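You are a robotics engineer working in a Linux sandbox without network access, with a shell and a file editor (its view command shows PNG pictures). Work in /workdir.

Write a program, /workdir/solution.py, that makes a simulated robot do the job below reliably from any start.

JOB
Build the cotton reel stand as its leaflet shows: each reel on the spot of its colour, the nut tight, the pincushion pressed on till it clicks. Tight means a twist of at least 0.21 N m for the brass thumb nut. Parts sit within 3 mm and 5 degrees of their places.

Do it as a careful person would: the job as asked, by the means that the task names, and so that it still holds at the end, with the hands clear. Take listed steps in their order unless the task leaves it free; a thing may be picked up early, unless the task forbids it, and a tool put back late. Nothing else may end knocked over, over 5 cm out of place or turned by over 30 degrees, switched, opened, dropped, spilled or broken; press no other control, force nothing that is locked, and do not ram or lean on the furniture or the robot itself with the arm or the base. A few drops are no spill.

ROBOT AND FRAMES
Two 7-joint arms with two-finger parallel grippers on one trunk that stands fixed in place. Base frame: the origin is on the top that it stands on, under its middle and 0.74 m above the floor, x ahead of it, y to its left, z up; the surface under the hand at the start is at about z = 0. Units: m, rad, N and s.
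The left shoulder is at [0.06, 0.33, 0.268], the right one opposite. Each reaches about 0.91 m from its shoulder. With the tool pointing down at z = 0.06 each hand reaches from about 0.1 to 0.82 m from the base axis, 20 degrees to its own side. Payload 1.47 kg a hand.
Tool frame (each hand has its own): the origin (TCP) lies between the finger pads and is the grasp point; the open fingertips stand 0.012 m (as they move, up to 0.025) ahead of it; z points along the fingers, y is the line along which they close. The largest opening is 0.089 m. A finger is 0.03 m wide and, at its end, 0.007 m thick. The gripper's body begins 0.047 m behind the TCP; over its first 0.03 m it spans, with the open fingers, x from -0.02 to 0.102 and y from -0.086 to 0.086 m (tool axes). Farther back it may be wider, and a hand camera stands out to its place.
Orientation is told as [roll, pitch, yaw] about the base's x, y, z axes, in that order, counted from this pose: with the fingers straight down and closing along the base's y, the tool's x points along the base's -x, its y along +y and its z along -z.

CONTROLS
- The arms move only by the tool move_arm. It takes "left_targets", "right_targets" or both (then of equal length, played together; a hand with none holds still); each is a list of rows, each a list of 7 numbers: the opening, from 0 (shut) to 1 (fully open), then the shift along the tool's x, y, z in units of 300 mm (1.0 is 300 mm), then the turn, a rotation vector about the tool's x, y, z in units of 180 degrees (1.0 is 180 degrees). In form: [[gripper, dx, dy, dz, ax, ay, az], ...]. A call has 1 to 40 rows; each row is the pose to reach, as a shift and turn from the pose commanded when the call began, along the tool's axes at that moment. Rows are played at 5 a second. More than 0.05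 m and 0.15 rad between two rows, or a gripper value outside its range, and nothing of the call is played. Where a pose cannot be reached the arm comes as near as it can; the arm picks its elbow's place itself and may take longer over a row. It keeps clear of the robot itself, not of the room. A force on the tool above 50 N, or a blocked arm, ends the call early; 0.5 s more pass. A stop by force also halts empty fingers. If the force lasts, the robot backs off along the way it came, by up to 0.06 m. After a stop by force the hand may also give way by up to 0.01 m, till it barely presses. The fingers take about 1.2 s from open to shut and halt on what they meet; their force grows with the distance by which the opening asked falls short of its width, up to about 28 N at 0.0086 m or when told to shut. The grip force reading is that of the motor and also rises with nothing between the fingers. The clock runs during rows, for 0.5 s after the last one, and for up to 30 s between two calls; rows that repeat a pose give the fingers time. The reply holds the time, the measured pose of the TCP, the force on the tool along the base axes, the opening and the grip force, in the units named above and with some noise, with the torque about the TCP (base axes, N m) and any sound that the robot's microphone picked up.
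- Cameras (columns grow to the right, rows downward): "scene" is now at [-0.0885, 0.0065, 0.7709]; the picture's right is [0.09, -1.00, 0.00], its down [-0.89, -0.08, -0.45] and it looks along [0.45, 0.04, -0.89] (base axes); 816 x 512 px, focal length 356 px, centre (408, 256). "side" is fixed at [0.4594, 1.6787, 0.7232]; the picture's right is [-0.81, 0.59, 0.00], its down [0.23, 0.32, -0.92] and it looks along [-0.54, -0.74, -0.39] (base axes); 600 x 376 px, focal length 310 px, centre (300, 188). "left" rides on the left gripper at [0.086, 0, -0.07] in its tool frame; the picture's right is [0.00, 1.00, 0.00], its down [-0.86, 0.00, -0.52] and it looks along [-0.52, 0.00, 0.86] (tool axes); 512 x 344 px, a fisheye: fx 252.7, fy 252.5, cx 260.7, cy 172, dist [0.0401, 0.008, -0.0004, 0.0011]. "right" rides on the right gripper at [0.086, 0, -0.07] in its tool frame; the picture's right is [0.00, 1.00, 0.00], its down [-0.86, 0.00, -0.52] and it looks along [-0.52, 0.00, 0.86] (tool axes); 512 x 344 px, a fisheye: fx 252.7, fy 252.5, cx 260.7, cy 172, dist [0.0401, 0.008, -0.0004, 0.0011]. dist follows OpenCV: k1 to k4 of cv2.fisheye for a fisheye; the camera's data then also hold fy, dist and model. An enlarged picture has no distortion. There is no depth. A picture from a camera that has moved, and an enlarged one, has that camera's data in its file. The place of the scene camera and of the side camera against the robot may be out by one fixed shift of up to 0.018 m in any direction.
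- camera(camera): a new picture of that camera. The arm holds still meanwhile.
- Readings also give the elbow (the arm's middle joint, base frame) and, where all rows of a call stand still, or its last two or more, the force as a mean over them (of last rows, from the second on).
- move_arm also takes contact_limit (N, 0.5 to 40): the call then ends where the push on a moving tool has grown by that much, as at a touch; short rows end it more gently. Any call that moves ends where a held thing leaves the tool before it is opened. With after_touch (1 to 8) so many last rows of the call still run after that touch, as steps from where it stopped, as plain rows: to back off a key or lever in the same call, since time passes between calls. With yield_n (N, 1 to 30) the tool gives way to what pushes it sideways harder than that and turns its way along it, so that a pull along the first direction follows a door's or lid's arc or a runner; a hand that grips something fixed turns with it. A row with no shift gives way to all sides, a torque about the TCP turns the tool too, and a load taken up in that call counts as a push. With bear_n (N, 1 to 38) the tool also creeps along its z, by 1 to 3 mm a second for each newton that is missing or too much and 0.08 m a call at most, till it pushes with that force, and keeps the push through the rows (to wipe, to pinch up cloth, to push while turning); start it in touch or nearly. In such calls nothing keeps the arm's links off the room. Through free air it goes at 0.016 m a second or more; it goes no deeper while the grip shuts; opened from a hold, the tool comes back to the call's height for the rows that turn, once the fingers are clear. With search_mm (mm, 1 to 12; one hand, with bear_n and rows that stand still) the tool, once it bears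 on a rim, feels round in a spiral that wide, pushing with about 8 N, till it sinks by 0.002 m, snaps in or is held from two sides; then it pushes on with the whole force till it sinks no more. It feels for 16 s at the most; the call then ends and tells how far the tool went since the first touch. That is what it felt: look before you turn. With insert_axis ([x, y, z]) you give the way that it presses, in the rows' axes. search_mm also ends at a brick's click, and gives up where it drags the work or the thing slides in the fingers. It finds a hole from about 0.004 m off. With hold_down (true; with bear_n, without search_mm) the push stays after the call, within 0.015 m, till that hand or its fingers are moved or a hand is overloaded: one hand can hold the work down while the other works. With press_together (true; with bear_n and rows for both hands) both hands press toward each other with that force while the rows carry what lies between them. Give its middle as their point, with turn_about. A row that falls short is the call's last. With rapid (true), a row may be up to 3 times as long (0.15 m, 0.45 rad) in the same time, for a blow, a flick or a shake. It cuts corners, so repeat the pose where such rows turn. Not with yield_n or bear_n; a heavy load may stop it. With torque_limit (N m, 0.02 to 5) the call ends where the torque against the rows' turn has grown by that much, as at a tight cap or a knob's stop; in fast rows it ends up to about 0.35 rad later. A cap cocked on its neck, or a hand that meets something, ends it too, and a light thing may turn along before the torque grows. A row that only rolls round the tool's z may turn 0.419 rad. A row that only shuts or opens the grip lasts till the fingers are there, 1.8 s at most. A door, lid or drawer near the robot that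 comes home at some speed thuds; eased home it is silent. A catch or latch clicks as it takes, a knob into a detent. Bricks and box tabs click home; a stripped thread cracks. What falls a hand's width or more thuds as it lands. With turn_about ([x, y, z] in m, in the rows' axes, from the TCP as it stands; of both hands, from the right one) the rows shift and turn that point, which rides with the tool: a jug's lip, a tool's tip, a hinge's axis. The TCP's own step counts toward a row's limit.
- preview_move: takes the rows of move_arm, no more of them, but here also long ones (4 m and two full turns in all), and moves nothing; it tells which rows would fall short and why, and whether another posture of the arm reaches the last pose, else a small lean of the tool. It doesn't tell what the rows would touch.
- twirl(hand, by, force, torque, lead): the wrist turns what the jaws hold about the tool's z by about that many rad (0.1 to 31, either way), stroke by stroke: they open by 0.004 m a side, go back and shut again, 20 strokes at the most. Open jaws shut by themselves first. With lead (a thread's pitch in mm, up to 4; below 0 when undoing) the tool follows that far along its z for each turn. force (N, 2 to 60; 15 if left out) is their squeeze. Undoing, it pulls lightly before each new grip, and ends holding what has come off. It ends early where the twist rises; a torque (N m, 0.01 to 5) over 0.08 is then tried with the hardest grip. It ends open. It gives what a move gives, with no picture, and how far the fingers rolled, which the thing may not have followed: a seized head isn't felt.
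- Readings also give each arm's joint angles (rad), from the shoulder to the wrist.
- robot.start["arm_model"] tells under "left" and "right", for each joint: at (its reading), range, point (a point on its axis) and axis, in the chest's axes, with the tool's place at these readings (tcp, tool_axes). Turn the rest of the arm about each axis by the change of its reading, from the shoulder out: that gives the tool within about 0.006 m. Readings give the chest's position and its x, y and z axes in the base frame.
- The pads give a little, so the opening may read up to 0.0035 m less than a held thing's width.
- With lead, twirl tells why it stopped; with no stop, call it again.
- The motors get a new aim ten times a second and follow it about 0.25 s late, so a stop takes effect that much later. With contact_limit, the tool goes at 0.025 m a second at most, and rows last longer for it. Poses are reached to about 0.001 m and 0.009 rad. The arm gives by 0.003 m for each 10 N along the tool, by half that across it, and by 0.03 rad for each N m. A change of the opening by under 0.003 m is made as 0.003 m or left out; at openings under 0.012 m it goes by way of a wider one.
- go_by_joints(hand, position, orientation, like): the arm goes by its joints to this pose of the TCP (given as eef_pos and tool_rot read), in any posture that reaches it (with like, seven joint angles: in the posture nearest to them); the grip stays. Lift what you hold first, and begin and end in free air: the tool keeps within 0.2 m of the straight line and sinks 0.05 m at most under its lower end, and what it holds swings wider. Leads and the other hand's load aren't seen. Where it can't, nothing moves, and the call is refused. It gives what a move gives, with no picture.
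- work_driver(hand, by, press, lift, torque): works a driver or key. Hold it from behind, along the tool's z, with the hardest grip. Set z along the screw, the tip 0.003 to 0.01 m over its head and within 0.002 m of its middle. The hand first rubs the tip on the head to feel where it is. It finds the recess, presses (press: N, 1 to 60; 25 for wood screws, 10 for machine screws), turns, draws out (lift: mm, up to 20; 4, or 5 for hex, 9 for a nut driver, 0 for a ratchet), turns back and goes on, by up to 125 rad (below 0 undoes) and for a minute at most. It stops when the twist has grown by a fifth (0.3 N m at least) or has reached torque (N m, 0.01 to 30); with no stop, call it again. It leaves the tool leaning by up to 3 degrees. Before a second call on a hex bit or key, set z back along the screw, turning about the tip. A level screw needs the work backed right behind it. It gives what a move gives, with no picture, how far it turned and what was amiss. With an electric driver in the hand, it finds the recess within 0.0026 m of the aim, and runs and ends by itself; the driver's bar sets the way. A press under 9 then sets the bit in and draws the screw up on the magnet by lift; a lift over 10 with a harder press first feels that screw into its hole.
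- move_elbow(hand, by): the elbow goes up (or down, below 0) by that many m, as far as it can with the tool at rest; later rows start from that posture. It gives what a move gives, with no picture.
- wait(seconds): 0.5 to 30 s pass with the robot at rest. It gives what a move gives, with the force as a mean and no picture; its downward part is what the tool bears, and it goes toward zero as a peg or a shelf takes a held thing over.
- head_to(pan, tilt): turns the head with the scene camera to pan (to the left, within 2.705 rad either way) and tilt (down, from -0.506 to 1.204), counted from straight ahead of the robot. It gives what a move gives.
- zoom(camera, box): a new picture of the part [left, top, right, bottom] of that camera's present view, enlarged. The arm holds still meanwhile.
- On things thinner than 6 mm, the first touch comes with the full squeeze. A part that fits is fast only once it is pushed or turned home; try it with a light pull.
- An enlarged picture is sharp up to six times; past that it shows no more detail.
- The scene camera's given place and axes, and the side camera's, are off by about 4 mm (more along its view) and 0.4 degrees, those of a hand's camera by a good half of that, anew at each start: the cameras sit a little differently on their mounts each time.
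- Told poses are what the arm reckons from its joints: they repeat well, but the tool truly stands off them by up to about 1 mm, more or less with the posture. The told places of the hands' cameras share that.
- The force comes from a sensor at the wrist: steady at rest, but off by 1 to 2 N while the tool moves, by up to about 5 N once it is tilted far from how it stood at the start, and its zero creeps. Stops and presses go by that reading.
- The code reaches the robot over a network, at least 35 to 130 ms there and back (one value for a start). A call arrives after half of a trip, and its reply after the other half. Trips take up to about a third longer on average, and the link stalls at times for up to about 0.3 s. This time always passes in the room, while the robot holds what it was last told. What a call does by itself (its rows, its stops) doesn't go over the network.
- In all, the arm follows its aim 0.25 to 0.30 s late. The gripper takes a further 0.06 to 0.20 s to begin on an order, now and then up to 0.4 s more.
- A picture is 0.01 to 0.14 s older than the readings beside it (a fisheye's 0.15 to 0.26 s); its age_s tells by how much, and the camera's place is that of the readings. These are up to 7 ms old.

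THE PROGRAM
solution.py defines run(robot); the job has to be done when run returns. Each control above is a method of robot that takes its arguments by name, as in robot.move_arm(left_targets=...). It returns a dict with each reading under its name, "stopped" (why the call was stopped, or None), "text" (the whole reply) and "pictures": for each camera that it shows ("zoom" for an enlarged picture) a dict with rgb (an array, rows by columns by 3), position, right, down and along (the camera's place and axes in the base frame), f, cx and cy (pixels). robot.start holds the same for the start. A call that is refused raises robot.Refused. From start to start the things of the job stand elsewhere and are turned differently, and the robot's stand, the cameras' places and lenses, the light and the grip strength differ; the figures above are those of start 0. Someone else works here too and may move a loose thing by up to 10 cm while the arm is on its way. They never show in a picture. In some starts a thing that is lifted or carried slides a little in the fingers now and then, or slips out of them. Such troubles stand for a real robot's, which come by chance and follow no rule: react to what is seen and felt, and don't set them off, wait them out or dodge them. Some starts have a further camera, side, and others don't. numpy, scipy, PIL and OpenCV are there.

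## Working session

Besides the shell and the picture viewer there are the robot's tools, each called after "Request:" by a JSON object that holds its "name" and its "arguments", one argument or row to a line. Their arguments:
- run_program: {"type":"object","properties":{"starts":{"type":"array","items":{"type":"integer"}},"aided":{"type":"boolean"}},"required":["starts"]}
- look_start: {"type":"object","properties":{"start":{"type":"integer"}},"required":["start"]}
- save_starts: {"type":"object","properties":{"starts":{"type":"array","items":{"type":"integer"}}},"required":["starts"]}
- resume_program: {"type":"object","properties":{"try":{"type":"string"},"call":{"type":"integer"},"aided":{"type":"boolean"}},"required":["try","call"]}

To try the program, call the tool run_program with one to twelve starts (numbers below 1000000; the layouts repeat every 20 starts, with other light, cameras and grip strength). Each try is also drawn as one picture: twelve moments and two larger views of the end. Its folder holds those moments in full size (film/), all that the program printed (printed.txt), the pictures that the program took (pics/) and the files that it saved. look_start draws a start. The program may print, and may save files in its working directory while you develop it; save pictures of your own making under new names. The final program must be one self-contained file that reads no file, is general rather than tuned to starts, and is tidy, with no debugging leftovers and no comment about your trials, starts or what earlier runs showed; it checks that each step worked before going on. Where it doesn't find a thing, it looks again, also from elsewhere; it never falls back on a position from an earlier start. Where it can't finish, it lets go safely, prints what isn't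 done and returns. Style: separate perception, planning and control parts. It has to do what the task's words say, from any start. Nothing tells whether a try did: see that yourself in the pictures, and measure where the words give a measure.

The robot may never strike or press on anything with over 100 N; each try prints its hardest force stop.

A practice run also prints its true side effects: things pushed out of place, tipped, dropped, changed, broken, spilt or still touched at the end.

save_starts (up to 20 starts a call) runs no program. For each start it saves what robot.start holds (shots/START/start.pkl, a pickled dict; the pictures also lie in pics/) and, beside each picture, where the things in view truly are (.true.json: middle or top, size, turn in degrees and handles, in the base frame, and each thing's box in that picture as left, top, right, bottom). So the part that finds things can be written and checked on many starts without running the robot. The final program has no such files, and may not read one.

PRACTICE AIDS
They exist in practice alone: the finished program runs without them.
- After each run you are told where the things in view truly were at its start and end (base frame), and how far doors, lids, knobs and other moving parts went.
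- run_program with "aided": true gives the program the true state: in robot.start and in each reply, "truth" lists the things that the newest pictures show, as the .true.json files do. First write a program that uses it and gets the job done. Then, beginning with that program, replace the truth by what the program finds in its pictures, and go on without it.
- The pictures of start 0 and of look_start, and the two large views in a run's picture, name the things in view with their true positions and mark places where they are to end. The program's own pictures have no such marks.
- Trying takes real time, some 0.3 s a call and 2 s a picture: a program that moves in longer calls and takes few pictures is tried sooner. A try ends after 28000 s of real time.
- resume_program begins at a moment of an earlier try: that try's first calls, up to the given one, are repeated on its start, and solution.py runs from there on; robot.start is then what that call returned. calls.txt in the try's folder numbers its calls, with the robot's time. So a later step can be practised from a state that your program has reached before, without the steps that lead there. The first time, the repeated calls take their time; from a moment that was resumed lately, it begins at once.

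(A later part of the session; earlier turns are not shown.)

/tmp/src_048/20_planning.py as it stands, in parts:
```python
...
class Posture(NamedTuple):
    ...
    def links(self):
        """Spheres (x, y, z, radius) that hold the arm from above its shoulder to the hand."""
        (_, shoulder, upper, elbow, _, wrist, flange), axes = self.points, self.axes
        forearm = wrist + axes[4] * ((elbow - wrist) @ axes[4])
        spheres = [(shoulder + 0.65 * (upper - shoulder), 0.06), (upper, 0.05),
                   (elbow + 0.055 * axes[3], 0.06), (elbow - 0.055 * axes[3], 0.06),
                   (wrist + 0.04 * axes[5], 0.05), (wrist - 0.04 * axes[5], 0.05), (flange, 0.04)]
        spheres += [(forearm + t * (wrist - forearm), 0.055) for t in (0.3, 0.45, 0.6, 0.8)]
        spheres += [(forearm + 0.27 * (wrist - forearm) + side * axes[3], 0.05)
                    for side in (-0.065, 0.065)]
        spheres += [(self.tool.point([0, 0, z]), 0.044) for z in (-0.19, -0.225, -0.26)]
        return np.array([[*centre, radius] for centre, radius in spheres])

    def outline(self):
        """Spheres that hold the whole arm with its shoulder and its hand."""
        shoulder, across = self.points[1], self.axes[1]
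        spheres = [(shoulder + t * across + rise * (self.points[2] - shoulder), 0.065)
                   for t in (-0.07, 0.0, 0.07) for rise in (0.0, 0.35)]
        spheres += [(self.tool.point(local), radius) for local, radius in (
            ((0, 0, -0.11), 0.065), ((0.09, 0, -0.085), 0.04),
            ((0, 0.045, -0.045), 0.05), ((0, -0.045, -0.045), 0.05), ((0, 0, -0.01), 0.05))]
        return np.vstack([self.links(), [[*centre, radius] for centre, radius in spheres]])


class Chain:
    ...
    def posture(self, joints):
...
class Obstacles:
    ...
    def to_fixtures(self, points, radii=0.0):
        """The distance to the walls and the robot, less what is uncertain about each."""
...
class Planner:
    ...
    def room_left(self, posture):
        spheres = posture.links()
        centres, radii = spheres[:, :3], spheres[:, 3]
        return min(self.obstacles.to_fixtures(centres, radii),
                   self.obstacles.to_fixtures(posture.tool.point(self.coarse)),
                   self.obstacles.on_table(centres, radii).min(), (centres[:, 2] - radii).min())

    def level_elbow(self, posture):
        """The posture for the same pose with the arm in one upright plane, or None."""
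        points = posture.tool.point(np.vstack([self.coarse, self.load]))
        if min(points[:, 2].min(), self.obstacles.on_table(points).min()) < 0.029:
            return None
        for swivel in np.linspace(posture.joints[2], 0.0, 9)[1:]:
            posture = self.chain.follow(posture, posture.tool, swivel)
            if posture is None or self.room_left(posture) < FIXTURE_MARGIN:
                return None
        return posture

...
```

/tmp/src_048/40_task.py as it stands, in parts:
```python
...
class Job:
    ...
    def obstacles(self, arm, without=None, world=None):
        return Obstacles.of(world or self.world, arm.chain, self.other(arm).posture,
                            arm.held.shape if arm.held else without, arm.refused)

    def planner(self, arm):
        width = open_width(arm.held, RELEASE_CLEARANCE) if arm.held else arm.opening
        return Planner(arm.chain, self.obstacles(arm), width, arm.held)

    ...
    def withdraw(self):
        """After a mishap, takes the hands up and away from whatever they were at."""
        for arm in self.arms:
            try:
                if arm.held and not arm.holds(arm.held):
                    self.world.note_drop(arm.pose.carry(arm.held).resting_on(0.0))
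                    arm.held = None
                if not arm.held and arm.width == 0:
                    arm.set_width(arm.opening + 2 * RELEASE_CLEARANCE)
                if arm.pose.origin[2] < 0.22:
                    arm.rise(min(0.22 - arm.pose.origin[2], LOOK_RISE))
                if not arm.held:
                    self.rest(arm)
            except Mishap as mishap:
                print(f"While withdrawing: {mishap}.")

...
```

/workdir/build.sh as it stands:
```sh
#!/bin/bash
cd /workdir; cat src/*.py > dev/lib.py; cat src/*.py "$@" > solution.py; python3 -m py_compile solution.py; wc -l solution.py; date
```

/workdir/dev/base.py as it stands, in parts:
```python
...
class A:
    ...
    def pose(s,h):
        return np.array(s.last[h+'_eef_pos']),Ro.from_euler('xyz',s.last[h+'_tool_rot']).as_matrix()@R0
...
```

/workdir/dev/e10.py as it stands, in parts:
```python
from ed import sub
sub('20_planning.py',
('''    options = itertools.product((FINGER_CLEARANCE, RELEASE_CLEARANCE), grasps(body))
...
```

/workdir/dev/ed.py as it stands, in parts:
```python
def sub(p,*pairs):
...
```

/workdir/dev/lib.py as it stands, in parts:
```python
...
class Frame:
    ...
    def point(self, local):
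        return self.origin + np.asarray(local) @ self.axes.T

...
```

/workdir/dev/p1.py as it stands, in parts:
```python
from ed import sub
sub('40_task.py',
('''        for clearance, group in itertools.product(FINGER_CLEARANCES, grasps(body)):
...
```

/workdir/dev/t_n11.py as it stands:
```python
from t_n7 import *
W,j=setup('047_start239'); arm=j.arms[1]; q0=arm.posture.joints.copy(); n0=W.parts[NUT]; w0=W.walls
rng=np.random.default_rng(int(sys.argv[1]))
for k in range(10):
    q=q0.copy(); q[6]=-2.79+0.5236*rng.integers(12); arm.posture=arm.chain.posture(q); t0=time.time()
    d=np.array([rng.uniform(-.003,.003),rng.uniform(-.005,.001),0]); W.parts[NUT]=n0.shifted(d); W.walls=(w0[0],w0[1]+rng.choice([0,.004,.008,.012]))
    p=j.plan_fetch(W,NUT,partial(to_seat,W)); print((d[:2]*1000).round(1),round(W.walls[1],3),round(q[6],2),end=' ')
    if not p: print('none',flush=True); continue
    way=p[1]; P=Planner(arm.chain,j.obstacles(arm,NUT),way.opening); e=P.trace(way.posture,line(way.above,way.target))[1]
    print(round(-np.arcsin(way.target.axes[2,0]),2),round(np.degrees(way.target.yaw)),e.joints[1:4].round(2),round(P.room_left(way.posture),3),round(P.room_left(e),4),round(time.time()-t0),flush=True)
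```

Request:
{"name": "resume_program", "arguments": {
  "try": "048_start259",
  "call": 539
}}

```text
start 259: the program ran to its end; ended at 880 s after 26 calls; force stops 0; side effects: none; picture: runs/051_start259/film.png
truly, at the start (base frame, m): reel stand base middle [0.355, 0.011, 0.09], turned -85.0 degrees; red cotton reel middle [0.196, -0.042, 0.023], turned -165.0 degrees; orange cotton reel middle [0.258, 0.414, 0.023], turned 74.0 degrees; yellow cotton reel middle [0.379, 0.157, 0.023], turned 65.0 degrees; green cotton reel middle [0.392, 0.236, 0.023], turned 70.0 degrees; blue cotton reel middle [0.309, 0.184, 0.023], turned 41.0 degrees; purple cotton reel middle [0.134, 0.246, 0.023], turned -130.0 degrees; small white cotton reel middle [0.38, -0.419, 0.016], turned 134.0 degrees; small black cotton reel middle [0.322, -0.131, 0.016], turned 6.0 degrees; small pink cotton reel middle [0.149, 0.039, 0.016], turned 126.0 degrees; turned column middle [0.279, 0.287, 0.04], turned -129.0 degrees; upper tier middle [0.364, -0.245, 0.022], turned 118.0 degrees; brass thumb nut middle [0.043, -0.224, 0.007], turned 60.0 degrees; pincushion middle [0.242, -0.379, 0.019], turned 116.0 degrees; reel stand leaflet middle [0.577, 0.01, 0.133], turned -90.0 degrees; red peg middle [0.408, 0.53, 0.065], turned 90.0 degrees
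truly, at the end (base frame, m): reel stand base middle [0.355, 0.01, 0.09], turned -85.0 degrees; red cotton reel middle [0.361, -0.054, 0.049], turned -128.0 degrees; orange cotton reel middle [0.414, -0.017, 0.049], turned 148.0 degrees; yellow cotton reel middle [0.407, 0.046, 0.049], turned 10.0 degrees; green cotton reel middle [0.35, 0.074, 0.049], turned 97.0 degrees; blue cotton reel middle [0.298, 0.038, 0.049], turned 103.0 degrees; purple cotton reel middle [0.303, -0.026, 0.049], turned -178.0 degrees; small white cotton reel middle [0.377, -0.021, 0.13], turned 97.0 degrees; small black cotton reel middle [0.372, 0.044, 0.13], turned 138.0 degrees; small pink cotton reel middle [0.319, 0.007, 0.13], turned -146.0 degrees; turned column middle [0.355, 0.01, 0.066], turned -140.0 degrees; upper tier middle [0.356, 0.009, 0.128], turned -85.0 degrees; brass thumb nut middle [0.043, -0.224, 0.007], turned 60.0 degrees; pincushion middle [0.242, -0.379, 0.019], turned 116.0 degrees; red peg middle [0.351, 0.53, 0.065], turned 90.0 degrees; red peg middle [0.351, 0.59, 0.065], turned 90.0 degrees
[-0.681 -0.707 -0.019  2.693 -0.01   1.157 -0.168] [ 0.267 -0.504  0.211] 2.62
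38 4.712266443418018
every row is in reach
yaw real [ 1.01 -0.7  -0.12  2.93  0.3   1.22 -2.39] model J3 J7 [-0.12 -2.38] gap 0.058 [0.16  0.149 0.133]
yaw real [ 1.02 -0.7  -0.13  2.92  0.26  1.25 -2.45] model J3 J7 [-0.13 -2.45] gap 0.055 [0.154 0.145 0.119]
yaw real [ 1.02 -0.7  -0.14  2.92  0.21  1.28 -2.52] model J3 J7 [-0.14 -2.52] gap 0.054 [0.15  0.131 0.107]
yaw real [ 1.03 -0.7  -0.16  2.92  0.17  1.31 -2.58] model J3 J7 [-0.16 -2.58] gap 0.053 [0.147 0.117 0.098]
yaw real [ 1.04 -0.71 -0.17  2.91  0.13  1.33 -2.65] model J3 J7 [-0.17 -2.65] gap 0.052 [0.144 0.103 0.091]
yaw real [ 1.04 -0.71 -0.18  2.91  0.08  1.35 -2.72] model J3 J7 [-0.18 -2.72] gap 0.051 [0.134 0.091 0.089]
yaw real [ 1.05 -0.71 -0.19  2.91  0.04  1.37 -2.79] model J3 J7 [-0.19 -2.79] gap 0.05 [0.118 0.079 0.089]
yaw real [ 1.06 -0.71 -0.2   2.9  -0.01  1.38 -2.86] model J3 J7 [-0.2  -2.86] gap 0.049 [0.104 0.072 0.09 ]
yaw real [ 1.07 -0.71 -0.21  2.9  -0.05  1.4  -2.93] model J3 J7 [-0.21 -2.93] gap 0.048 [0.09  0.069 0.091]
near real [ 1.21 -0.7  -0.06  2.93  0.26  1.37 -2.64] model J3 J7 [-0.06 -2.64] gap 0.052 [0.144 0.113 0.08 ]
near real [ 1.24 -0.7  -0.05  2.93  0.25  1.39 -2.67] model J3 J7 [-0.06 -2.68] gap 0.051 [0.142 0.106 0.075]
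near real [ 1.26 -0.7  -0.05  2.93  0.24  1.41 -2.72] model J3 J7 [-0.05 -2.71] gap 0.05 [0.141 0.098 0.069]
near real [ 1.28 -0.71 -0.05  2.94  0.22  1.42 -2.75] model J3 J7 [-0.05 -2.75] gap 0.048 [0.139 0.09  0.064]
near real [ 1.3  -0.7  -0.04  2.93  0.21  1.44 -2.79] model J3 J7 [-0.04 -2.78] gap 0.047 [0.136 0.083 0.061]
near real [ 1.32 -0.7  -0.03  2.93  0.19  1.46 -2.82] model J3 J7 [-0.03 -2.82] gap 0.046 [0.133 0.076 0.058]
near real [ 1.97 -0.87 -0.7   2.93 -0.18  1.47 -2.45] model J3 J7 [-0.03 -2.86] gap 0.023 [0.092 0.069 0.091]
```

```bash
cd /workdir/dev; cat > e_a.py <<'EOF'
from ed import sub
sub('20_planning.py',
("""(elbow + 0.055 * axes[3], 0.06), (elbow - 0.055 * axes[3], 0.06),""","""(elbow + 0.055 * axes[3], 0.07), (elbow - 0.055 * axes[3], 0.07),"""),
('''    def outline(self):
''','''    def to_shoulder(self, points):
        """How far points are from the shoulder's housing, which the arm dodges with its elbow."""
        housing = self.points[1] + np.outer((-0.05, 0.0, 0.05), self.axes[1])
        return cdist(points, housing).min() - 0.06

    def outline(self):
'''),
('''        centres, radii = spheres[:, :3], spheres[:, 3]
        return min(self.obstacles.to_fixtures(centres, radii),
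                   self.obstacles.to_fixtures(posture.tool.point(self.coarse)),
''','''        centres, radii, hand = spheres[:, :3], spheres[:, 3], posture.tool.point(self.coarse)
        return min(self.obstacles.to_fixtures(centres, radii),
                   self.obstacles.to_fixtures(hand), posture.to_shoulder(hand),
'''))
sub('40_task.py',
('''                if arm.pose.origin[2] < 0.22:
''','''                if arm.pose.origin[2] < 0.22 and not self.planner(arm).is_jammed(arm.posture):
'''))
sub('20_planning.py',
('''    def level_elbow(self, posture):
''','''    def is_jammed(self, posture):
        """Whether a link is up against a wall or the robot."""
        spheres = posture.links()
        return self.obstacles.to_fixtures(spheres[:, :3], spheres[:, 3]) < 0

    def level_elbow(self, posture):
'''))
EOF
python3 e_a.py; cd ..; ./build.sh dev/log.py; cd dev; for r in ../runs/0[34]*_start*/trace.txt; do s=${r##*start}; s=${s%%/*}; echo "$((s%20)) $(grep -o 'walls.*' $r | sed -E 's/([0-9]\.[0-9]{3})[0-9]*/\1/g')"; done | sort -n | awk '{a[$1]=a[$1]" "$4} END{for(k in a) print k,a[k]}' | sort -n | tr -d ')'; (timeout 500 python3 t_job.py 0 1 2 3 4 5 6 7 8 9 > /tmp/j1.txt &  timeout 500 python3 t_job.py 10 11 12 13 14 15 16 17 18 19 > /tmp/j2.txt; wait); cat /tmp/j1.txt /tmp/j2.txt
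```

```text
2560 solution.py
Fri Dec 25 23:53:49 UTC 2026
0  -0.606 -0.606 -0.610 -0.610
1  -0.746 -0.746 -0.758
2  -0.614 -0.614 -0.610
3  -0.662 -0.662 -0.654 -0.674
4  -0.766 -0.766 -0.786 -0.778
5  -0.546 -0.55 -0.562
6  -0.554 -0.582
7  -0.610 -0.610 -0.610
8  -0.654 -0.666
9  -0.554 -0.570
10  -0.922
11  -0.770 -0.766
12  -0.566 -0.562 -0.562
13  -0.554 -0.566
14  -0.818 -0.814 -0.814 -0.814
15  -0.554 -0.566 -0.554
16  -0.658 -0.662 -0.662 -0.662
17  -0.55 -0.55 -0.558 -0.574 -0.570
18  -0.566 -0.570 -0.562
19  -0.610 -0.598 -0.606 -0.606 -0.606
0 col:l3.4/t0.3 red:l1.6 ora:l1.7 yel:l1.6/t0.3 gre:l1.4 blu:l1.4 pur:l1.9/t0.3 tie:r2.3 swh:r1.8 sbl:l1.8 spi:r2.1 nut:r1.5 pin:r1.3 HEM [] [['l', 'r'], ['l', 'r']] 5 96
1 col:r3.6 red:r1.6 ora:r1.9 yel:r1.7 gre:r1.8 blu:r2.0 pur:r1.6/t0.3 tie:r2.1 swh:r2.6/t0.6 sbl:r2.0/t0.3 spi:r2.1/t0.3 nut:r1.3 pin:r1.2 HEM [] [['r'], ['r']] 13 19
2 col:l3.4 red:l1.6 ora:l2.4/t-0.6 yel:l1.6/t0.6 gre:l1.4 blu:r1.6 pur:l2.0/t0.3 tie:r2.3 swh:r1.8 sbl:l1.8 spi:r2.3/t0.6 nut:r1.6 pin:r1.4 HEM [] [['l', 'r'], ['l', 'r']] 1 107
3 col:l2.9/t-0.6 red:l1.7 ora:r1.7 yel:l1.7/t0.3 gre:l1.4 blu:l1.5 pur:l2.0/t0.3 tie:r2.3 swh:r2.1/t0.3 sbl:RELAY spi:l1.8 nut:r1.5/t0.3 pin:r1.3 HEM ['small black reel'] [['l', 'r'], ['l', 'r']] 8 99
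4 col:r3.6 red:l1.8 ora:r1.6 yel:l1.7 gre:l1.9/t0.6 blu:r1.6 pur:r1.7 tie:r2.3 swh:r2.3/t0.3 sbl:r1.7 spi:r1.7 nut:r1.5 pin:r1.2 HEM [] [['r', 'l'], ['r', 'l']] 5 62
10 col:r3.6 red:r1.6/t0.3 ora:r1.7 yel:r1.6 gre:r1.3 blu:r2.2/t0.3 pur:r1.7/t0.6 tie:r2.1 swh:r2.1/t0.6 sbl:r1.9 spi:r2.2 nut:r1.3 pin:r1.5 HEM [] [['r'], ['r']] 22 52
11 col:l3.6 red:l1.6 ora:r1.6 yel:r1.5 gre:l1.8 blu:l1.6 pur:l1.7 tie:r2.3 swh:r1.9 sbl:r1.7 spi:r2.3/t0.6 nut:r1.6/t0.3 pin:r1.2/t0.3 HEM [] [['r', 'l'], ['r', 'l']] 11 62
12 col:l3.2 red:l1.3/t0.3 ora:l1.3 yel:l1.3 gre:l1.7 blu:l1.5 pur:l1.7/t0.3 tie:r2.7/t0.3 swh:r1.9 sbl:r1.7 spi:r1.8 nut:r1.4 pin:r1.2 HEM [] [['l', 'r'], ['l', 'r']] 27 75
13 col:l3.3/t0.3 red:l1.7 ora:l1.9 yel:l1.7 gre:l1.5 blu:l1.5 pur:r1.6 tie:r2.3 swh:r1.9 sbl:r1.9 spi:l1.9 nut:r1.5 pin:r1.8 HEM [] [['r', 'l'], ['r', 'l']] 5 40
14 col:r3.4 red:l1.6 ora:l1.5 yel:l1.6/t0.3 gre:l1.7 blu:r1.2/t0.3 pur:r1.7 tie:r2.0 swh:r2.3 sbl:r1.6 spi:r1.6 nut:r1.2 pin:r1.2 HEM [] [['r', 'l'], ['r', 'l']] 33 77
15 col:l3.5 red:l1.7 ora:l1.6 yel:l1.6 gre:l1.6 blu:l2.2/t0.3 pur:l2.0 tie:r2.5/t0.3 swh:r2.0 sbl:l2.5/t0.3 spi:r1.9 nut:r1.6 pin:r1.6 HEM [] [['l', 'r'], ['l', 'r']] 1 75
```

```bash
cd /workdir/dev; (timeout 200 python3 t_n11.py 1 > /tmp/j1.txt &  timeout 200 python3 t_n11.py 2 > /tmp/j2.txt; wait); cat /tmp/j1.txt /tmp/j2.txt
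```

```text
[ 2.7 -4.1] -0.598 -0.17 0.58 -105 [-0.34  0.58  3.03] 0.023 0.0127 6
[-1.1 -2.5] -0.594 1.92 0.58 -90 [-0.27  0.    3.02] 0.015 0.0145 10
[-0.5 -1.7] -0.594 -1.22 0.58 -105 [-0.29  0.    3.03] 0.017 0.0148 11
[ 1.5 -1.8] -0.606 -2.27 0.58 -90 [-0.28  0.33  3.01] 0.015 0.0151 7
[ 1.7 -3.2] -0.602 1.92 0.58 -105 [-0.29  0.    3.03] 0.023 0.0135 6
[-2.2 -2.6] -0.602 -2.27 0.58 -90 [-0.27  0.    3.02] 0.014 0.0142 7
[-1.4 -0.5] -0.606 2.45 0.58 -120 [-0.35  0.55  3.04] 0.022 0.0115 13
[-0.1  0.9] -0.602 -2.79 0.58 -45 [-0.3   0.09  3.04] 0.024 0.0137 17
[ 1.3 -1.8] -0.594 1.4 0.58 -105 [-0.29  0.    3.03] 0.017 0.0149 11
[-2.   0.8] -0.602 2.97 0.58 -120 [-0.33  0.36  3.04] 0.023 0.0129 14
[-1.2 -0.1] -0.602 2.45 0.58 -120 [-0.35  0.55  3.04] 0.022 0.0119 13
[ 0.6 -0.6] -0.606 -0.17 0.58 -120 [-0.35  0.51  3.04] 0.021 0.0112 10
[-2.7 -3.4] -0.606 2.97 0.58 -105 [-0.32  0.44  3.03] 0.023 0.0131 7
[ 0.4 -4.1] -0.598 -1.74 0.58 -105 [-0.3   0.    3.04] 0.018 0.0125 6
[ 1.  -2.5] -0.602 1.4 0.58 -105 [-0.29  0.01  3.03] 0.024 0.0142 6
[ 2.8 -0.9] -0.598 -1.74 0.58 -120 [-0.32  0.17  3.05] 0.021 0.0109 7
[-1.9 -2.9] -0.602 -0.7 0.58 -105 [-0.29  0.    3.03] 0.023 0.0136 6
[ 2.3 -0.3] -0.598 0.35 0.58 -120 [-0.33  0.4   3.04] 0.021 0.0114 14
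[ 2.5 -2.2] -0.602 2.97 0.58 -105 [-0.31  0.42  3.02] 0.025 0.0146 7
[-2.4 -4.4] -0.598 0.35 0.58 -105 [-0.33  0.5   3.03] 0.022 0.0121 6
```

```bash
cd /workdir; ./build.sh; python3 dev/lint.py; cp -r src /tmp/src_052; grep -n -i -E "start [0-9]|trial|debug|pickle|open\(" solution.py | head
```

```text
2480 solution.py
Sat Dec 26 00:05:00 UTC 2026
unused def run 2472
long function resemblance 43
[]
996:            if (self._is_convincing(view, body, score) and self._is_open(view, body, taken)
1017:    def _is_open(self, view, body, others):
```

Request:
{"name": "run_program", "arguments": {
  "starts": [279,265,249,257,258,247]
}}

```text
start 279: the program ran to its end; ended at 985 s after 510 calls; force stops 0; side effects: none; picture: runs/052_start279/film.png
truly, at the start (base frame, m): reel stand base middle [0.355, 0.011, 0.09], turned -85.0 degrees; red cotton reel middle [0.196, -0.042, 0.023], turned -165.0 degrees; orange cotton reel middle [0.258, 0.414, 0.023], turned 74.0 degrees; yellow cotton reel middle [0.379, 0.157, 0.023], turned 65.0 degrees; green cotton reel middle [0.393, 0.236, 0.023], turned 70.0 degrees; blue cotton reel middle [0.309, 0.184, 0.023], turned 41.0 degrees; purple cotton reel middle [0.135, 0.246, 0.023], turned -130.0 degrees; small white cotton reel middle [0.38, -0.419, 0.016], turned 134.0 degrees; small black cotton reel middle [0.322, -0.131, 0.016], turned 6.0 degrees; small pink cotton reel middle [0.149, 0.039, 0.016], turned 126.0 degrees; turned column middle [0.28, 0.287, 0.04], turned -129.0 degrees; upper tier middle [0.364, -0.245, 0.022], turned 118.0 degrees; brass thumb nut middle [0.042, -0.224, 0.007], turned 60.0 degrees; pincushion middle [0.242, -0.379, 0.019], turned 116.0 degrees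; reel stand leaflet middle [0.577, 0.01, 0.133], turned -90.0 degrees; red peg middle [0.408, 0.53, 0.065], turned 90.0 degrees
truly, at the end (base frame, m): reel stand base middle [0.355, 0.011, 0.09], turned -85.0 degrees; red cotton reel middle [0.361, -0.053, 0.049], turned -127.0 degrees; orange cotton reel middle [0.413, -0.016, 0.049], turned 149.0 degrees; yellow cotton reel middle [0.407, 0.048, 0.049], turned 3.0 degrees; green cotton reel middle [0.349, 0.074, 0.049], turned 98.0 degrees; blue cotton reel middle [0.297, 0.037, 0.049], turned 104.0 degrees; purple cotton reel middle [0.303, -0.026, 0.049], turned 165.0 degrees; small white cotton reel middle [0.376, -0.019, 0.13], turned -82.0 degrees; small black cotton reel middle [0.37, 0.045, 0.13], turned 38.0 degrees; small pink cotton reel middle [0.318, 0.008, 0.13], turned 34.0 degrees; turned column middle [0.355, 0.011, 0.066], turned -137.0 degrees; upper tier middle [0.356, 0.011, 0.128], turned -85.0 degrees; brass thumb nut middle [0.355, 0.011, 0.157], turned -29.0 degrees; pincushion middle [0.355, 0.011, 0.188], turned 115.0 degrees; red peg middle [0.351, 0.53, 0.065], turned 90.0 degrees; red peg middle [0.351, 0.59, 0.065], turned 90.0 degrees
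The stand is built.

start 265: the program ran to its end; ended at 1417 s after 738 calls; force stops 0; side effects: none; picture: runs/052_start265/film.png
truly, at the start (base frame, m): reel stand base middle [0.276, 0.058, 0.09], turned 74.0 degrees; red cotton reel middle [0.164, 0.265, 0.023], turned -7.0 degrees; orange cotton reel middle [0.465, 0.032, 0.023], turned -122.0 degrees; yellow cotton reel middle [0.401, 0.216, 0.023], turned -78.0 degrees; green cotton reel middle [0.461, 0.122, 0.023], turned -76.0 degrees; blue cotton reel middle [0.412, 0.364, 0.023], turned -122.0 degrees; purple cotton reel middle [0.458, 0.197, 0.023], turned -30.0 degrees; small white cotton reel middle [0.261, -0.144, 0.016], turned -107.0 degrees; small black cotton reel middle [0.117, 0.042, 0.016], turned 80.0 degrees; small pink cotton reel middle [0.179, -0.214, 0.016], turned 102.0 degrees; turned column middle [0.234, 0.358, 0.04], turned 28.0 degrees; upper tier middle [0.466, -0.214, 0.022], turned -169.0 degrees; brass thumb nut middle [0.456, -0.1, 0.007], turned -174.0 degrees; pincushion middle [0.324, -0.284, 0.019], turned -137.0 degrees; reel stand leaflet middle [0.628, 0.091, 0.133], turned -88.0 degrees; red peg middle [0.458, 0.58, 0.065], turned 90.0 degrees
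truly, at the end (base frame, m): reel stand base middle [0.276, 0.058, 0.09], turned 74.0 degrees; red cotton reel middle [0.295, 0.12, 0.049], turned 172.0 degrees; orange cotton reel middle [0.232, 0.104, 0.049], turned -44.0 degrees; yellow cotton reel middle [0.215, 0.043, 0.049], turned -4.0 degrees; green cotton reel middle [0.26, -0.003, 0.049], turned 149.0 degrees; blue cotton reel middle [0.321, 0.013, 0.049], turned 139.0 degrees; purple cotton reel middle [0.339, 0.074, 0.049], turned -68.0 degrees; small white cotton reel middle [0.268, 0.094, 0.13], turned -32.0 degrees; small black cotton reel middle [0.249, 0.033, 0.13], turned 69.0 degrees; small pink cotton reel middle [0.311, 0.048, 0.13], turned -154.0 degrees; turned column middle [0.277, 0.058, 0.066], turned -19.0 degrees; upper tier middle [0.276, 0.058, 0.128], turned 73.0 degrees; brass thumb nut middle [0.276, 0.058, 0.157], turned 158.0 degrees; pincushion middle [0.276, 0.058, 0.188], turned -135.0 degrees; red peg middle [0.401, 0.58, 0.065], turned 90.0 degrees
Trying again: the red reel is not between the fingers.
Trying again: things round the red reel have moved.
Trying again: the stand is not where it was.
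Trying again: the stand is not where it was.
Trying again: the stand is not where it was.
Trying again: the stand is not where it was.
Trying again: the stand is not where it was.
The stand is built.

start 249: the program ran to its end; ended at 1171 s after 617 calls; force stops 0; side effects: none; picture: runs/052_start249/film.png
truly, at the start (base frame, m): reel stand base middle [0.378, 0.06, 0.09], turned -90.0 degrees; red cotton reel middle [0.198, 0.093, 0.023], turned 114.0 degrees; orange cotton reel middle [0.358, 0.359, 0.023], turned -58.0 degrees; yellow cotton reel middle [0.201, 0.185, 0.023], turned -41.0 degrees; green cotton reel middle [0.456, 0.385, 0.023], turned 149.0 degrees; blue cotton reel middle [0.471, -0.096, 0.023], turned -12.0 degrees; purple cotton reel middle [0.246, 0.017, 0.023], turned -81.0 degrees; small white cotton reel middle [0.491, -0.215, 0.016], turned 133.0 degrees; small black cotton reel middle [0.168, -0.039, 0.016], turned 113.0 degrees; small pink cotton reel middle [0.254, -0.235, 0.016], turned 64.0 degrees; turned column middle [0.457, 0.253, 0.04], turned 127.0 degrees; upper tier middle [0.336, -0.116, 0.022], turned 91.0 degrees; brass thumb nut middle [0.231, -0.065, 0.007], turned -116.0 degrees; pincushion middle [0.522, -0.305, 0.019], turned -95.0 degrees; reel stand leaflet middle [0.627, 0.06, 0.133], turned -90.0 degrees; red peg middle [0.458, 0.58, 0.065], turned 90.0 degrees
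truly, at the end (base frame, m): reel stand base middle [0.378, 0.06, 0.09], turned -90.0 degrees; red cotton reel middle [0.378, -0.004, 0.049], turned 112.0 degrees; orange cotton reel middle [0.434, 0.028, 0.049], turned -157.0 degrees; yellow cotton reel middle [0.434, 0.092, 0.049], turned 7.0 degrees; green cotton reel middle [0.377, 0.125, 0.049], turned -173.0 degrees; blue cotton reel middle [0.322, 0.091, 0.049], turned -127.0 degrees; purple cotton reel middle [0.323, 0.028, 0.049], turned -62.0 degrees; small white cotton reel middle [0.396, 0.027, 0.13], turned 68.0 degrees; small black cotton reel middle [0.396, 0.092, 0.13], turned 142.0 degrees; small pink cotton reel middle [0.342, 0.06, 0.13], turned 116.0 degrees; turned column middle [0.377, 0.06, 0.066], turned 117.0 degrees; upper tier middle [0.378, 0.06, 0.128], turned -89.0 degrees; brass thumb nut middle [0.378, 0.06, 0.157], turned -153.0 degrees; pincushion middle [0.378, 0.06, 0.188], turned -103.0 degrees; red peg middle [0.401, 0.58, 0.065], turned 90.0 degrees
Trying again: the right arm was stopped: stopped in row 5 (right hand): the held thing left the tool; the commanded pose is now the measured one.
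Trying again: the pincushion is not between the fingers.
Trying again: the pincushion is not where it was.
The stand is built.

start 257: the program ran to its end; ended at 1028 s after 556 calls; force stops 0; side effects: none; picture: runs/052_start257/film.png
truly, at the start (base frame, m): reel stand base middle [0.409, 0.051, 0.09], turned 94.0 degrees; red cotton reel middle [0.337, 0.214, 0.023], turned 128.0 degrees; orange cotton reel middle [0.598, 0.39, 0.023], turned -119.0 degrees; yellow cotton reel middle [0.325, 0.457, 0.023], turned -92.0 degrees; green cotton reel middle [0.417, 0.198, 0.023], turned 34.0 degrees; blue cotton reel middle [0.24, 0.159, 0.023], turned -6.0 degrees; purple cotton reel middle [0.46, 0.381, 0.023], turned -135.0 degrees; small white cotton reel middle [0.142, 0.072, 0.016], turned -17.0 degrees; small black cotton reel middle [0.241, -0.075, 0.016], turned 71.0 degrees; small pink cotton reel middle [0.256, 0.075, 0.016], turned 16.0 degrees; turned column middle [0.173, 0.133, 0.04], turned -162.0 degrees; upper tier middle [0.129, -0.155, 0.022], turned -126.0 degrees; brass thumb nut middle [0.371, -0.288, 0.007], turned -162.0 degrees; pincushion middle [0.339, -0.112, 0.019], turned -103.0 degrees; reel stand leaflet middle [0.627, 0.06, 0.133], turned -90.0 degrees; red peg middle [0.401, 0.58, 0.065], turned 90.0 degrees
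truly, at the end (base frame, m): reel stand base middle [0.409, 0.051, 0.09], turned 94.0 degrees; red cotton reel middle [0.404, 0.115, 0.049], turned 156.0 degrees; orange cotton reel middle [0.351, 0.079, 0.049], turned -89.0 degrees; yellow cotton reel middle [0.356, 0.014, 0.049], turned 12.0 degrees; green cotton reel middle [0.414, -0.013, 0.049], turned 97.0 degrees; blue cotton reel middle [0.466, 0.024, 0.049], turned 68.0 degrees; purple cotton reel middle [0.461, 0.087, 0.049], turned -8.0 degrees; small white cotton reel middle [0.388, 0.082, 0.13], turned 8.0 degrees; small black cotton reel middle [0.393, 0.017, 0.13], turned 9.0 degrees; small pink cotton reel middle [0.446, 0.054, 0.13], turned 136.0 degrees; turned column middle [0.41, 0.051, 0.066], turned -163.0 degrees; upper tier middle [0.409, 0.051, 0.128], turned 95.0 degrees; brass thumb nut middle [0.409, 0.051, 0.157], turned -157.0 degrees; pincushion middle [0.409, 0.051, 0.188], turned -100.0 degrees; red peg middle [0.401, 0.58, 0.065], turned 90.0 degrees
Trying again: the blue reel can't be set down.
Trying again: the thumb nut is not where it was.
The stand is built.

start 258: the program ran to its end; ended at 1017 s after 556 calls; force stops 0; side effects: none; picture: runs/052_start258/film.png
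truly, at the start (base frame, m): reel stand base middle [0.352, 0.097, 0.09], turned 100.0 degrees; red cotton reel middle [0.238, 0.303, 0.023], turned -150.0 degrees; orange cotton reel middle [0.304, 0.342, 0.023], turned -23.0 degrees; yellow cotton reel middle [0.282, 0.456, 0.023], turned -54.0 degrees; green cotton reel middle [0.485, 0.143, 0.023], turned 1.0 degrees; blue cotton reel middle [0.417, 0.297, 0.023], turned -93.0 degrees; purple cotton reel middle [0.191, 0.13, 0.023], turned 8.0 degrees; small white cotton reel middle [0.165, -0.228, 0.016], turned 145.0 degrees; small black cotton reel middle [0.307, -0.262, 0.016], turned -147.0 degrees; small pink cotton reel middle [0.541, -0.277, 0.016], turned 172.0 degrees; turned column middle [0.569, 0.363, 0.04], turned -143.0 degrees; upper tier middle [0.353, -0.172, 0.022], turned 175.0 degrees; brass thumb nut middle [0.213, -0.061, 0.007], turned -20.0 degrees; pincushion middle [0.429, -0.333, 0.019], turned -166.0 degrees; reel stand leaflet middle [0.615, 0.078, 0.133], turned -90.0 degrees; red peg middle [0.401, 0.58, 0.065], turned 90.0 degrees
truly, at the end (base frame, m): reel stand base middle [0.352, 0.097, 0.09], turned 100.0 degrees; red cotton reel middle [0.342, 0.16, 0.049], turned -139.0 degrees; orange cotton reel middle [0.292, 0.12, 0.049], turned 34.0 degrees; yellow cotton reel middle [0.303, 0.056, 0.049], turned 19.0 degrees; green cotton reel middle [0.362, 0.034, 0.049], turned 113.0 degrees; blue cotton reel middle [0.412, 0.075, 0.049], turned -18.0 degrees; purple cotton reel middle [0.402, 0.137, 0.049], turned 172.0 degrees; small white cotton reel middle [0.327, 0.125, 0.13], turned -50.0 degrees; small black cotton reel middle [0.339, 0.063, 0.13], turned -102.0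 degrees; small pink cotton reel middle [0.387, 0.104, 0.13], turned 127.0 degrees; turned column middle [0.352, 0.097, 0.066], turned -152.0 degrees; upper tier middle [0.352, 0.097, 0.128], turned 100.0 degrees; brass thumb nut middle [0.352, 0.097, 0.157], turned -66.0 degrees; pincushion middle [0.352, 0.097, 0.188], turned -166.0 degrees; red peg middle [0.401, 0.58, 0.065], turned 90.0 degrees
Trying again: the left arm was stopped: stopped in row 5 (left hand): the held thing left the tool; the commanded pose is now the measured one.
The stand is built.

start 247: the program ran to its end; ended at 1023 s after 516 calls; force stops 0; side effects: none; picture: runs/052_start247/film.png
truly, at the start (base frame, m): reel stand base middle [0.356, 0.057, 0.09], turned -103.0 degrees; red cotton reel middle [0.097, 0.064, 0.023], turned 115.0 degrees; orange cotton reel middle [0.415, 0.239, 0.023], turned -166.0 degrees; yellow cotton reel middle [0.298, 0.243, 0.023], turned -108.0 degrees; green cotton reel middle [0.268, -0.087, 0.023], turned 82.0 degrees; blue cotton reel middle [0.213, 0.124, 0.023], turned -171.0 degrees; purple cotton reel middle [0.494, 0.29, 0.023], turned -47.0 degrees; small white cotton reel middle [0.13, -0.178, 0.016], turned 76.0 degrees; small black cotton reel middle [0.276, -0.193, 0.016], turned -176.0 degrees; small pink cotton reel middle [0.291, -0.31, 0.016], turned -61.0 degrees; turned column middle [0.368, 0.323, 0.04], turned 41.0 degrees; upper tier middle [0.381, -0.178, 0.022], turned 168.0 degrees; brass thumb nut middle [0.353, -0.28, 0.007], turned -72.0 degrees; pincushion middle [0.437, -0.292, 0.019], turned -89.0 degrees; reel stand leaflet middle [0.578, 0.026, 0.133], turned -91.0 degrees
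truly, at the end (base frame, m): reel stand base middle [0.354, 0.057, 0.09], turned -102.0 degrees; red cotton reel middle [0.341, -0.006, 0.049], turned 67.0 degrees; orange cotton reel middle [0.402, 0.015, 0.049], turned -22.0 degrees; yellow cotton reel middle [0.415, 0.078, 0.049], turned 24.0 degrees; green cotton reel middle [0.368, 0.12, 0.049], turned 83.0 degrees; blue cotton reel middle [0.307, 0.1, 0.049], turned -94.0 degrees; purple cotton reel middle [0.294, 0.037, 0.049], turned -112.0 degrees; small white cotton reel middle [0.366, 0.021, 0.13], turned -29.0 degrees; small black cotton reel middle [0.38, 0.086, 0.13], turned 141.0 degrees; small pink cotton reel middle [0.319, 0.064, 0.13], turned -60.0 degrees; turned column middle [0.354, 0.057, 0.066], turned 39.0 degrees; upper tier middle [0.355, 0.057, 0.128], turned -101.0 degrees; brass thumb nut middle [0.354, 0.057, 0.157], turned -65.0 degrees; pincushion middle [0.354, 0.057, 0.188], turned -91.0 degrees; red peg middle [0.351, 0.53, 0.065], turned 90.0 degrees; red peg middle [0.351, 0.59, 0.065], turned 90.0 degrees
Trying again: the left arm was stopped: stopped in row 5 (left hand): the held thing left the tool; the commanded pose is now the measured one.
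The stand is built.
```

```bash
cd /workdir/runs/052_start265; ls pics | grep -v json | tr '\n' ' ' | sed 's/\.png//g; s/_zoom//g' | cut -c1-2500; echo; grep -c . calls.txt; grep -n twirl calls.txt | tr '\n' ';'
```

```text
000_left 000_right 000_scene 000_side 002_scene 012_scene 013_scene 014 015 016 017 027 034 038 042 056 060 063 067 076_scene 077_scene 078 079 080 081 109 113 115 123 133 149 153 168 187 191 193 207 212 223 226 228 232 238 255 258 260 267 273 285 289 291 295 300 308 311 313 320 326 336 339 341 346 351 358 361 363 374 381 406 409 411 416 421 452 455 457 461 466 495 498 500 504 510 537 540 542 546 552 576 588 595 598 600 607 613_scene 614_scene 615 616 617 618 635 641_scene 642_scene 643 644 645 646 663 669_scene 670_scene 671 672 673 674 691 697_scene 698_scene 699 700 701 702 719 725_scene 726_scene 727 728 729 730 747 752 777 

738
537:537 936.1 s twirl;538:538 966.9 s twirl;539:539 1006.5 s twirl;540:540 1045.1 s twirl;541:541 1069.9 s twirl;
```

View /workdir/runs/052_start265/film.png

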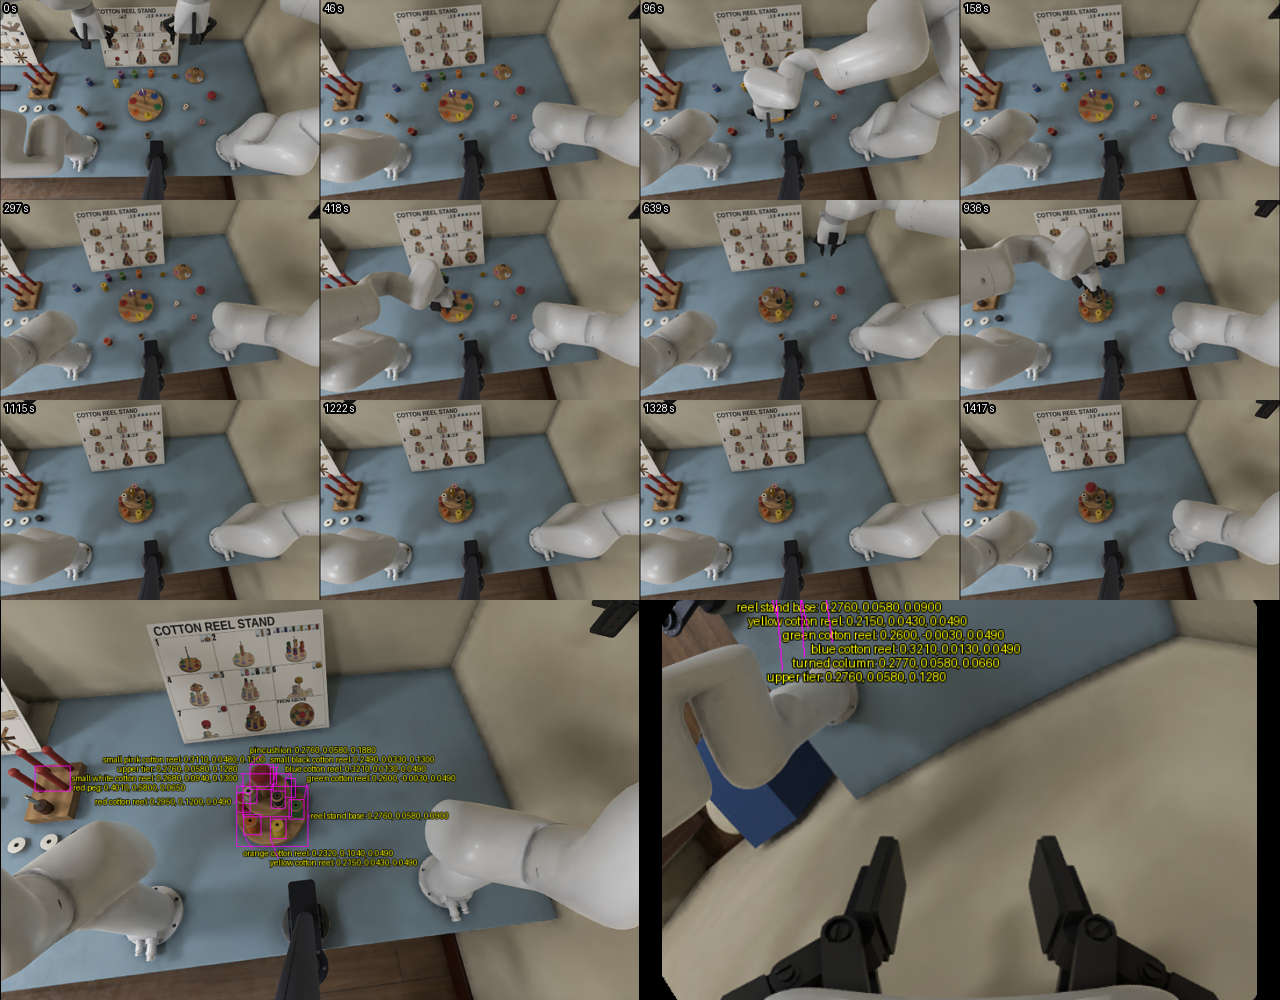

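```bash
cd /workdir/runs/052_start265/pics; ls 607* 747* 752*; python3 - <<'EOF'
import cv2,glob,numpy as np
ims=[]
for n in (576,588,607,635,663,691,719,747):
    f=[x for x in glob.glob(f'{n}*.png')][0]; im=cv2.imread(f); im=cv2.resize(im,(380,380)); cv2.putText(im,f,(5,20),0,0.6,(0,255,255),2); ims.append(im)
cv2.imwrite('/tmp/m.png',np.vstack([np.hstack(ims[:4]),np.hstack(ims[4:])]))
EOF
cat 607*.json; sed -n '/^def fit_any_twist/,/^def judge/p' /workdir/src/10_perception.py | head -150
```

```text
607_zoom.json
607_zoom.png
747_zoom.json
747_zoom.png
752_zoom.json
752_zoom.png
{"position": [0.3204, 0.1326, 0.294], "right": [0.8659, -0.5002, -0.0012], "down": [-0.4274, -0.7411, 0.5176], "along": [-0.2598, -0.4478, -0.8556], "f": 478.4, "cx": 256.3, "cy": 206.4, "age_s": 0.198}def fit_any_twist(fit, body):
    """The best of fit(body); the tier is tried turned further and further till it fits well."""
    best = fit(body)
    for twist in np.outer(np.arange(0.15, np.pi, 0.15), (1, -1)).flat:
        if body.shape is not TIER or best.support > 0.6:
            break
        best = max(best, fit(body.turned(turn(UP * twist), body.origin)), key=lambda f: f.support)
    return best


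def calibrate(views, fits):
    """The error of a hand camera's mount, from fits of the base in views from several sides.

    Returns the error, the base's place, and the largest mean miss in any view, in metres.
    """
    first = fits[0].body.at_height(0.0)

    def place(values):
        return first.turned(turn(UP * values[8]), first.origin).shifted([*values[6:8], 0.0])

    def misses(values):
        base = place(values)
        return [fit.edges.weights * fit.edges.misses(view.told.corrected(values[:6]), base)
                * view.camera.pixel_size(base.origin) for view, fit in zip(views, fits)]

    def residuals(values):
        return np.concatenate([*misses(values), 0.001 * values[:6] / MOUNT_SPREADS]) / 0.0003

    values = least_squares(residuals, np.zeros(9), loss="soft_l1", x_scale=0.003).x
    return values[:6], place(values), max(abs(m).mean() for m in misses(values))


def fit_held(view, held):
    """Measures a part that may have slid in the fingers; the fit is in the robot's frame."""
    def placer(start):
        def place(values):
            twist = turn([0.0, values[3], 0.0]) @ turn(start.axes[:, 2] * values[4])
            return view.tool.carry(start.turned(twist, PAD).shifted(values[:3]))
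        return place

    spreads = [0.003, 0.001, 0.003, 0.05, 0.1 * bool(held.shape.pins)]
    down, best = -view.tool.axes[2], Fit(view.tool.carry(held), 0.0)
    for slide in np.arange(0.0, 0.031, 0.005):
        fit = fit_edges(view, placer(held.shifted(down * slide)), spreads,
                        (0.003, 0.002, 0.0012, 0.0008))
        best = max(best, fit, key=lambda f: f.support)
        if best.support > 0.85:
            break
    return best


def resting_poses(shape, level=0.0, lean=0.0):
    """The part on a level, with its axis leaning so far, turned in each way that shows."""
    body = Body(np.zeros(3), turn([0.0, lean, 0.0]), shape).resting_on(level)
    turns = 1 if lean % np.pi == 0 and not shape.pins else 12 if shape.reversible else 24
    return [body.turned(turn(UP * k * np.pi / 12), body.middle) for k in range(turns)]


def judge(view, fit, in_front=(), alone=True):
```

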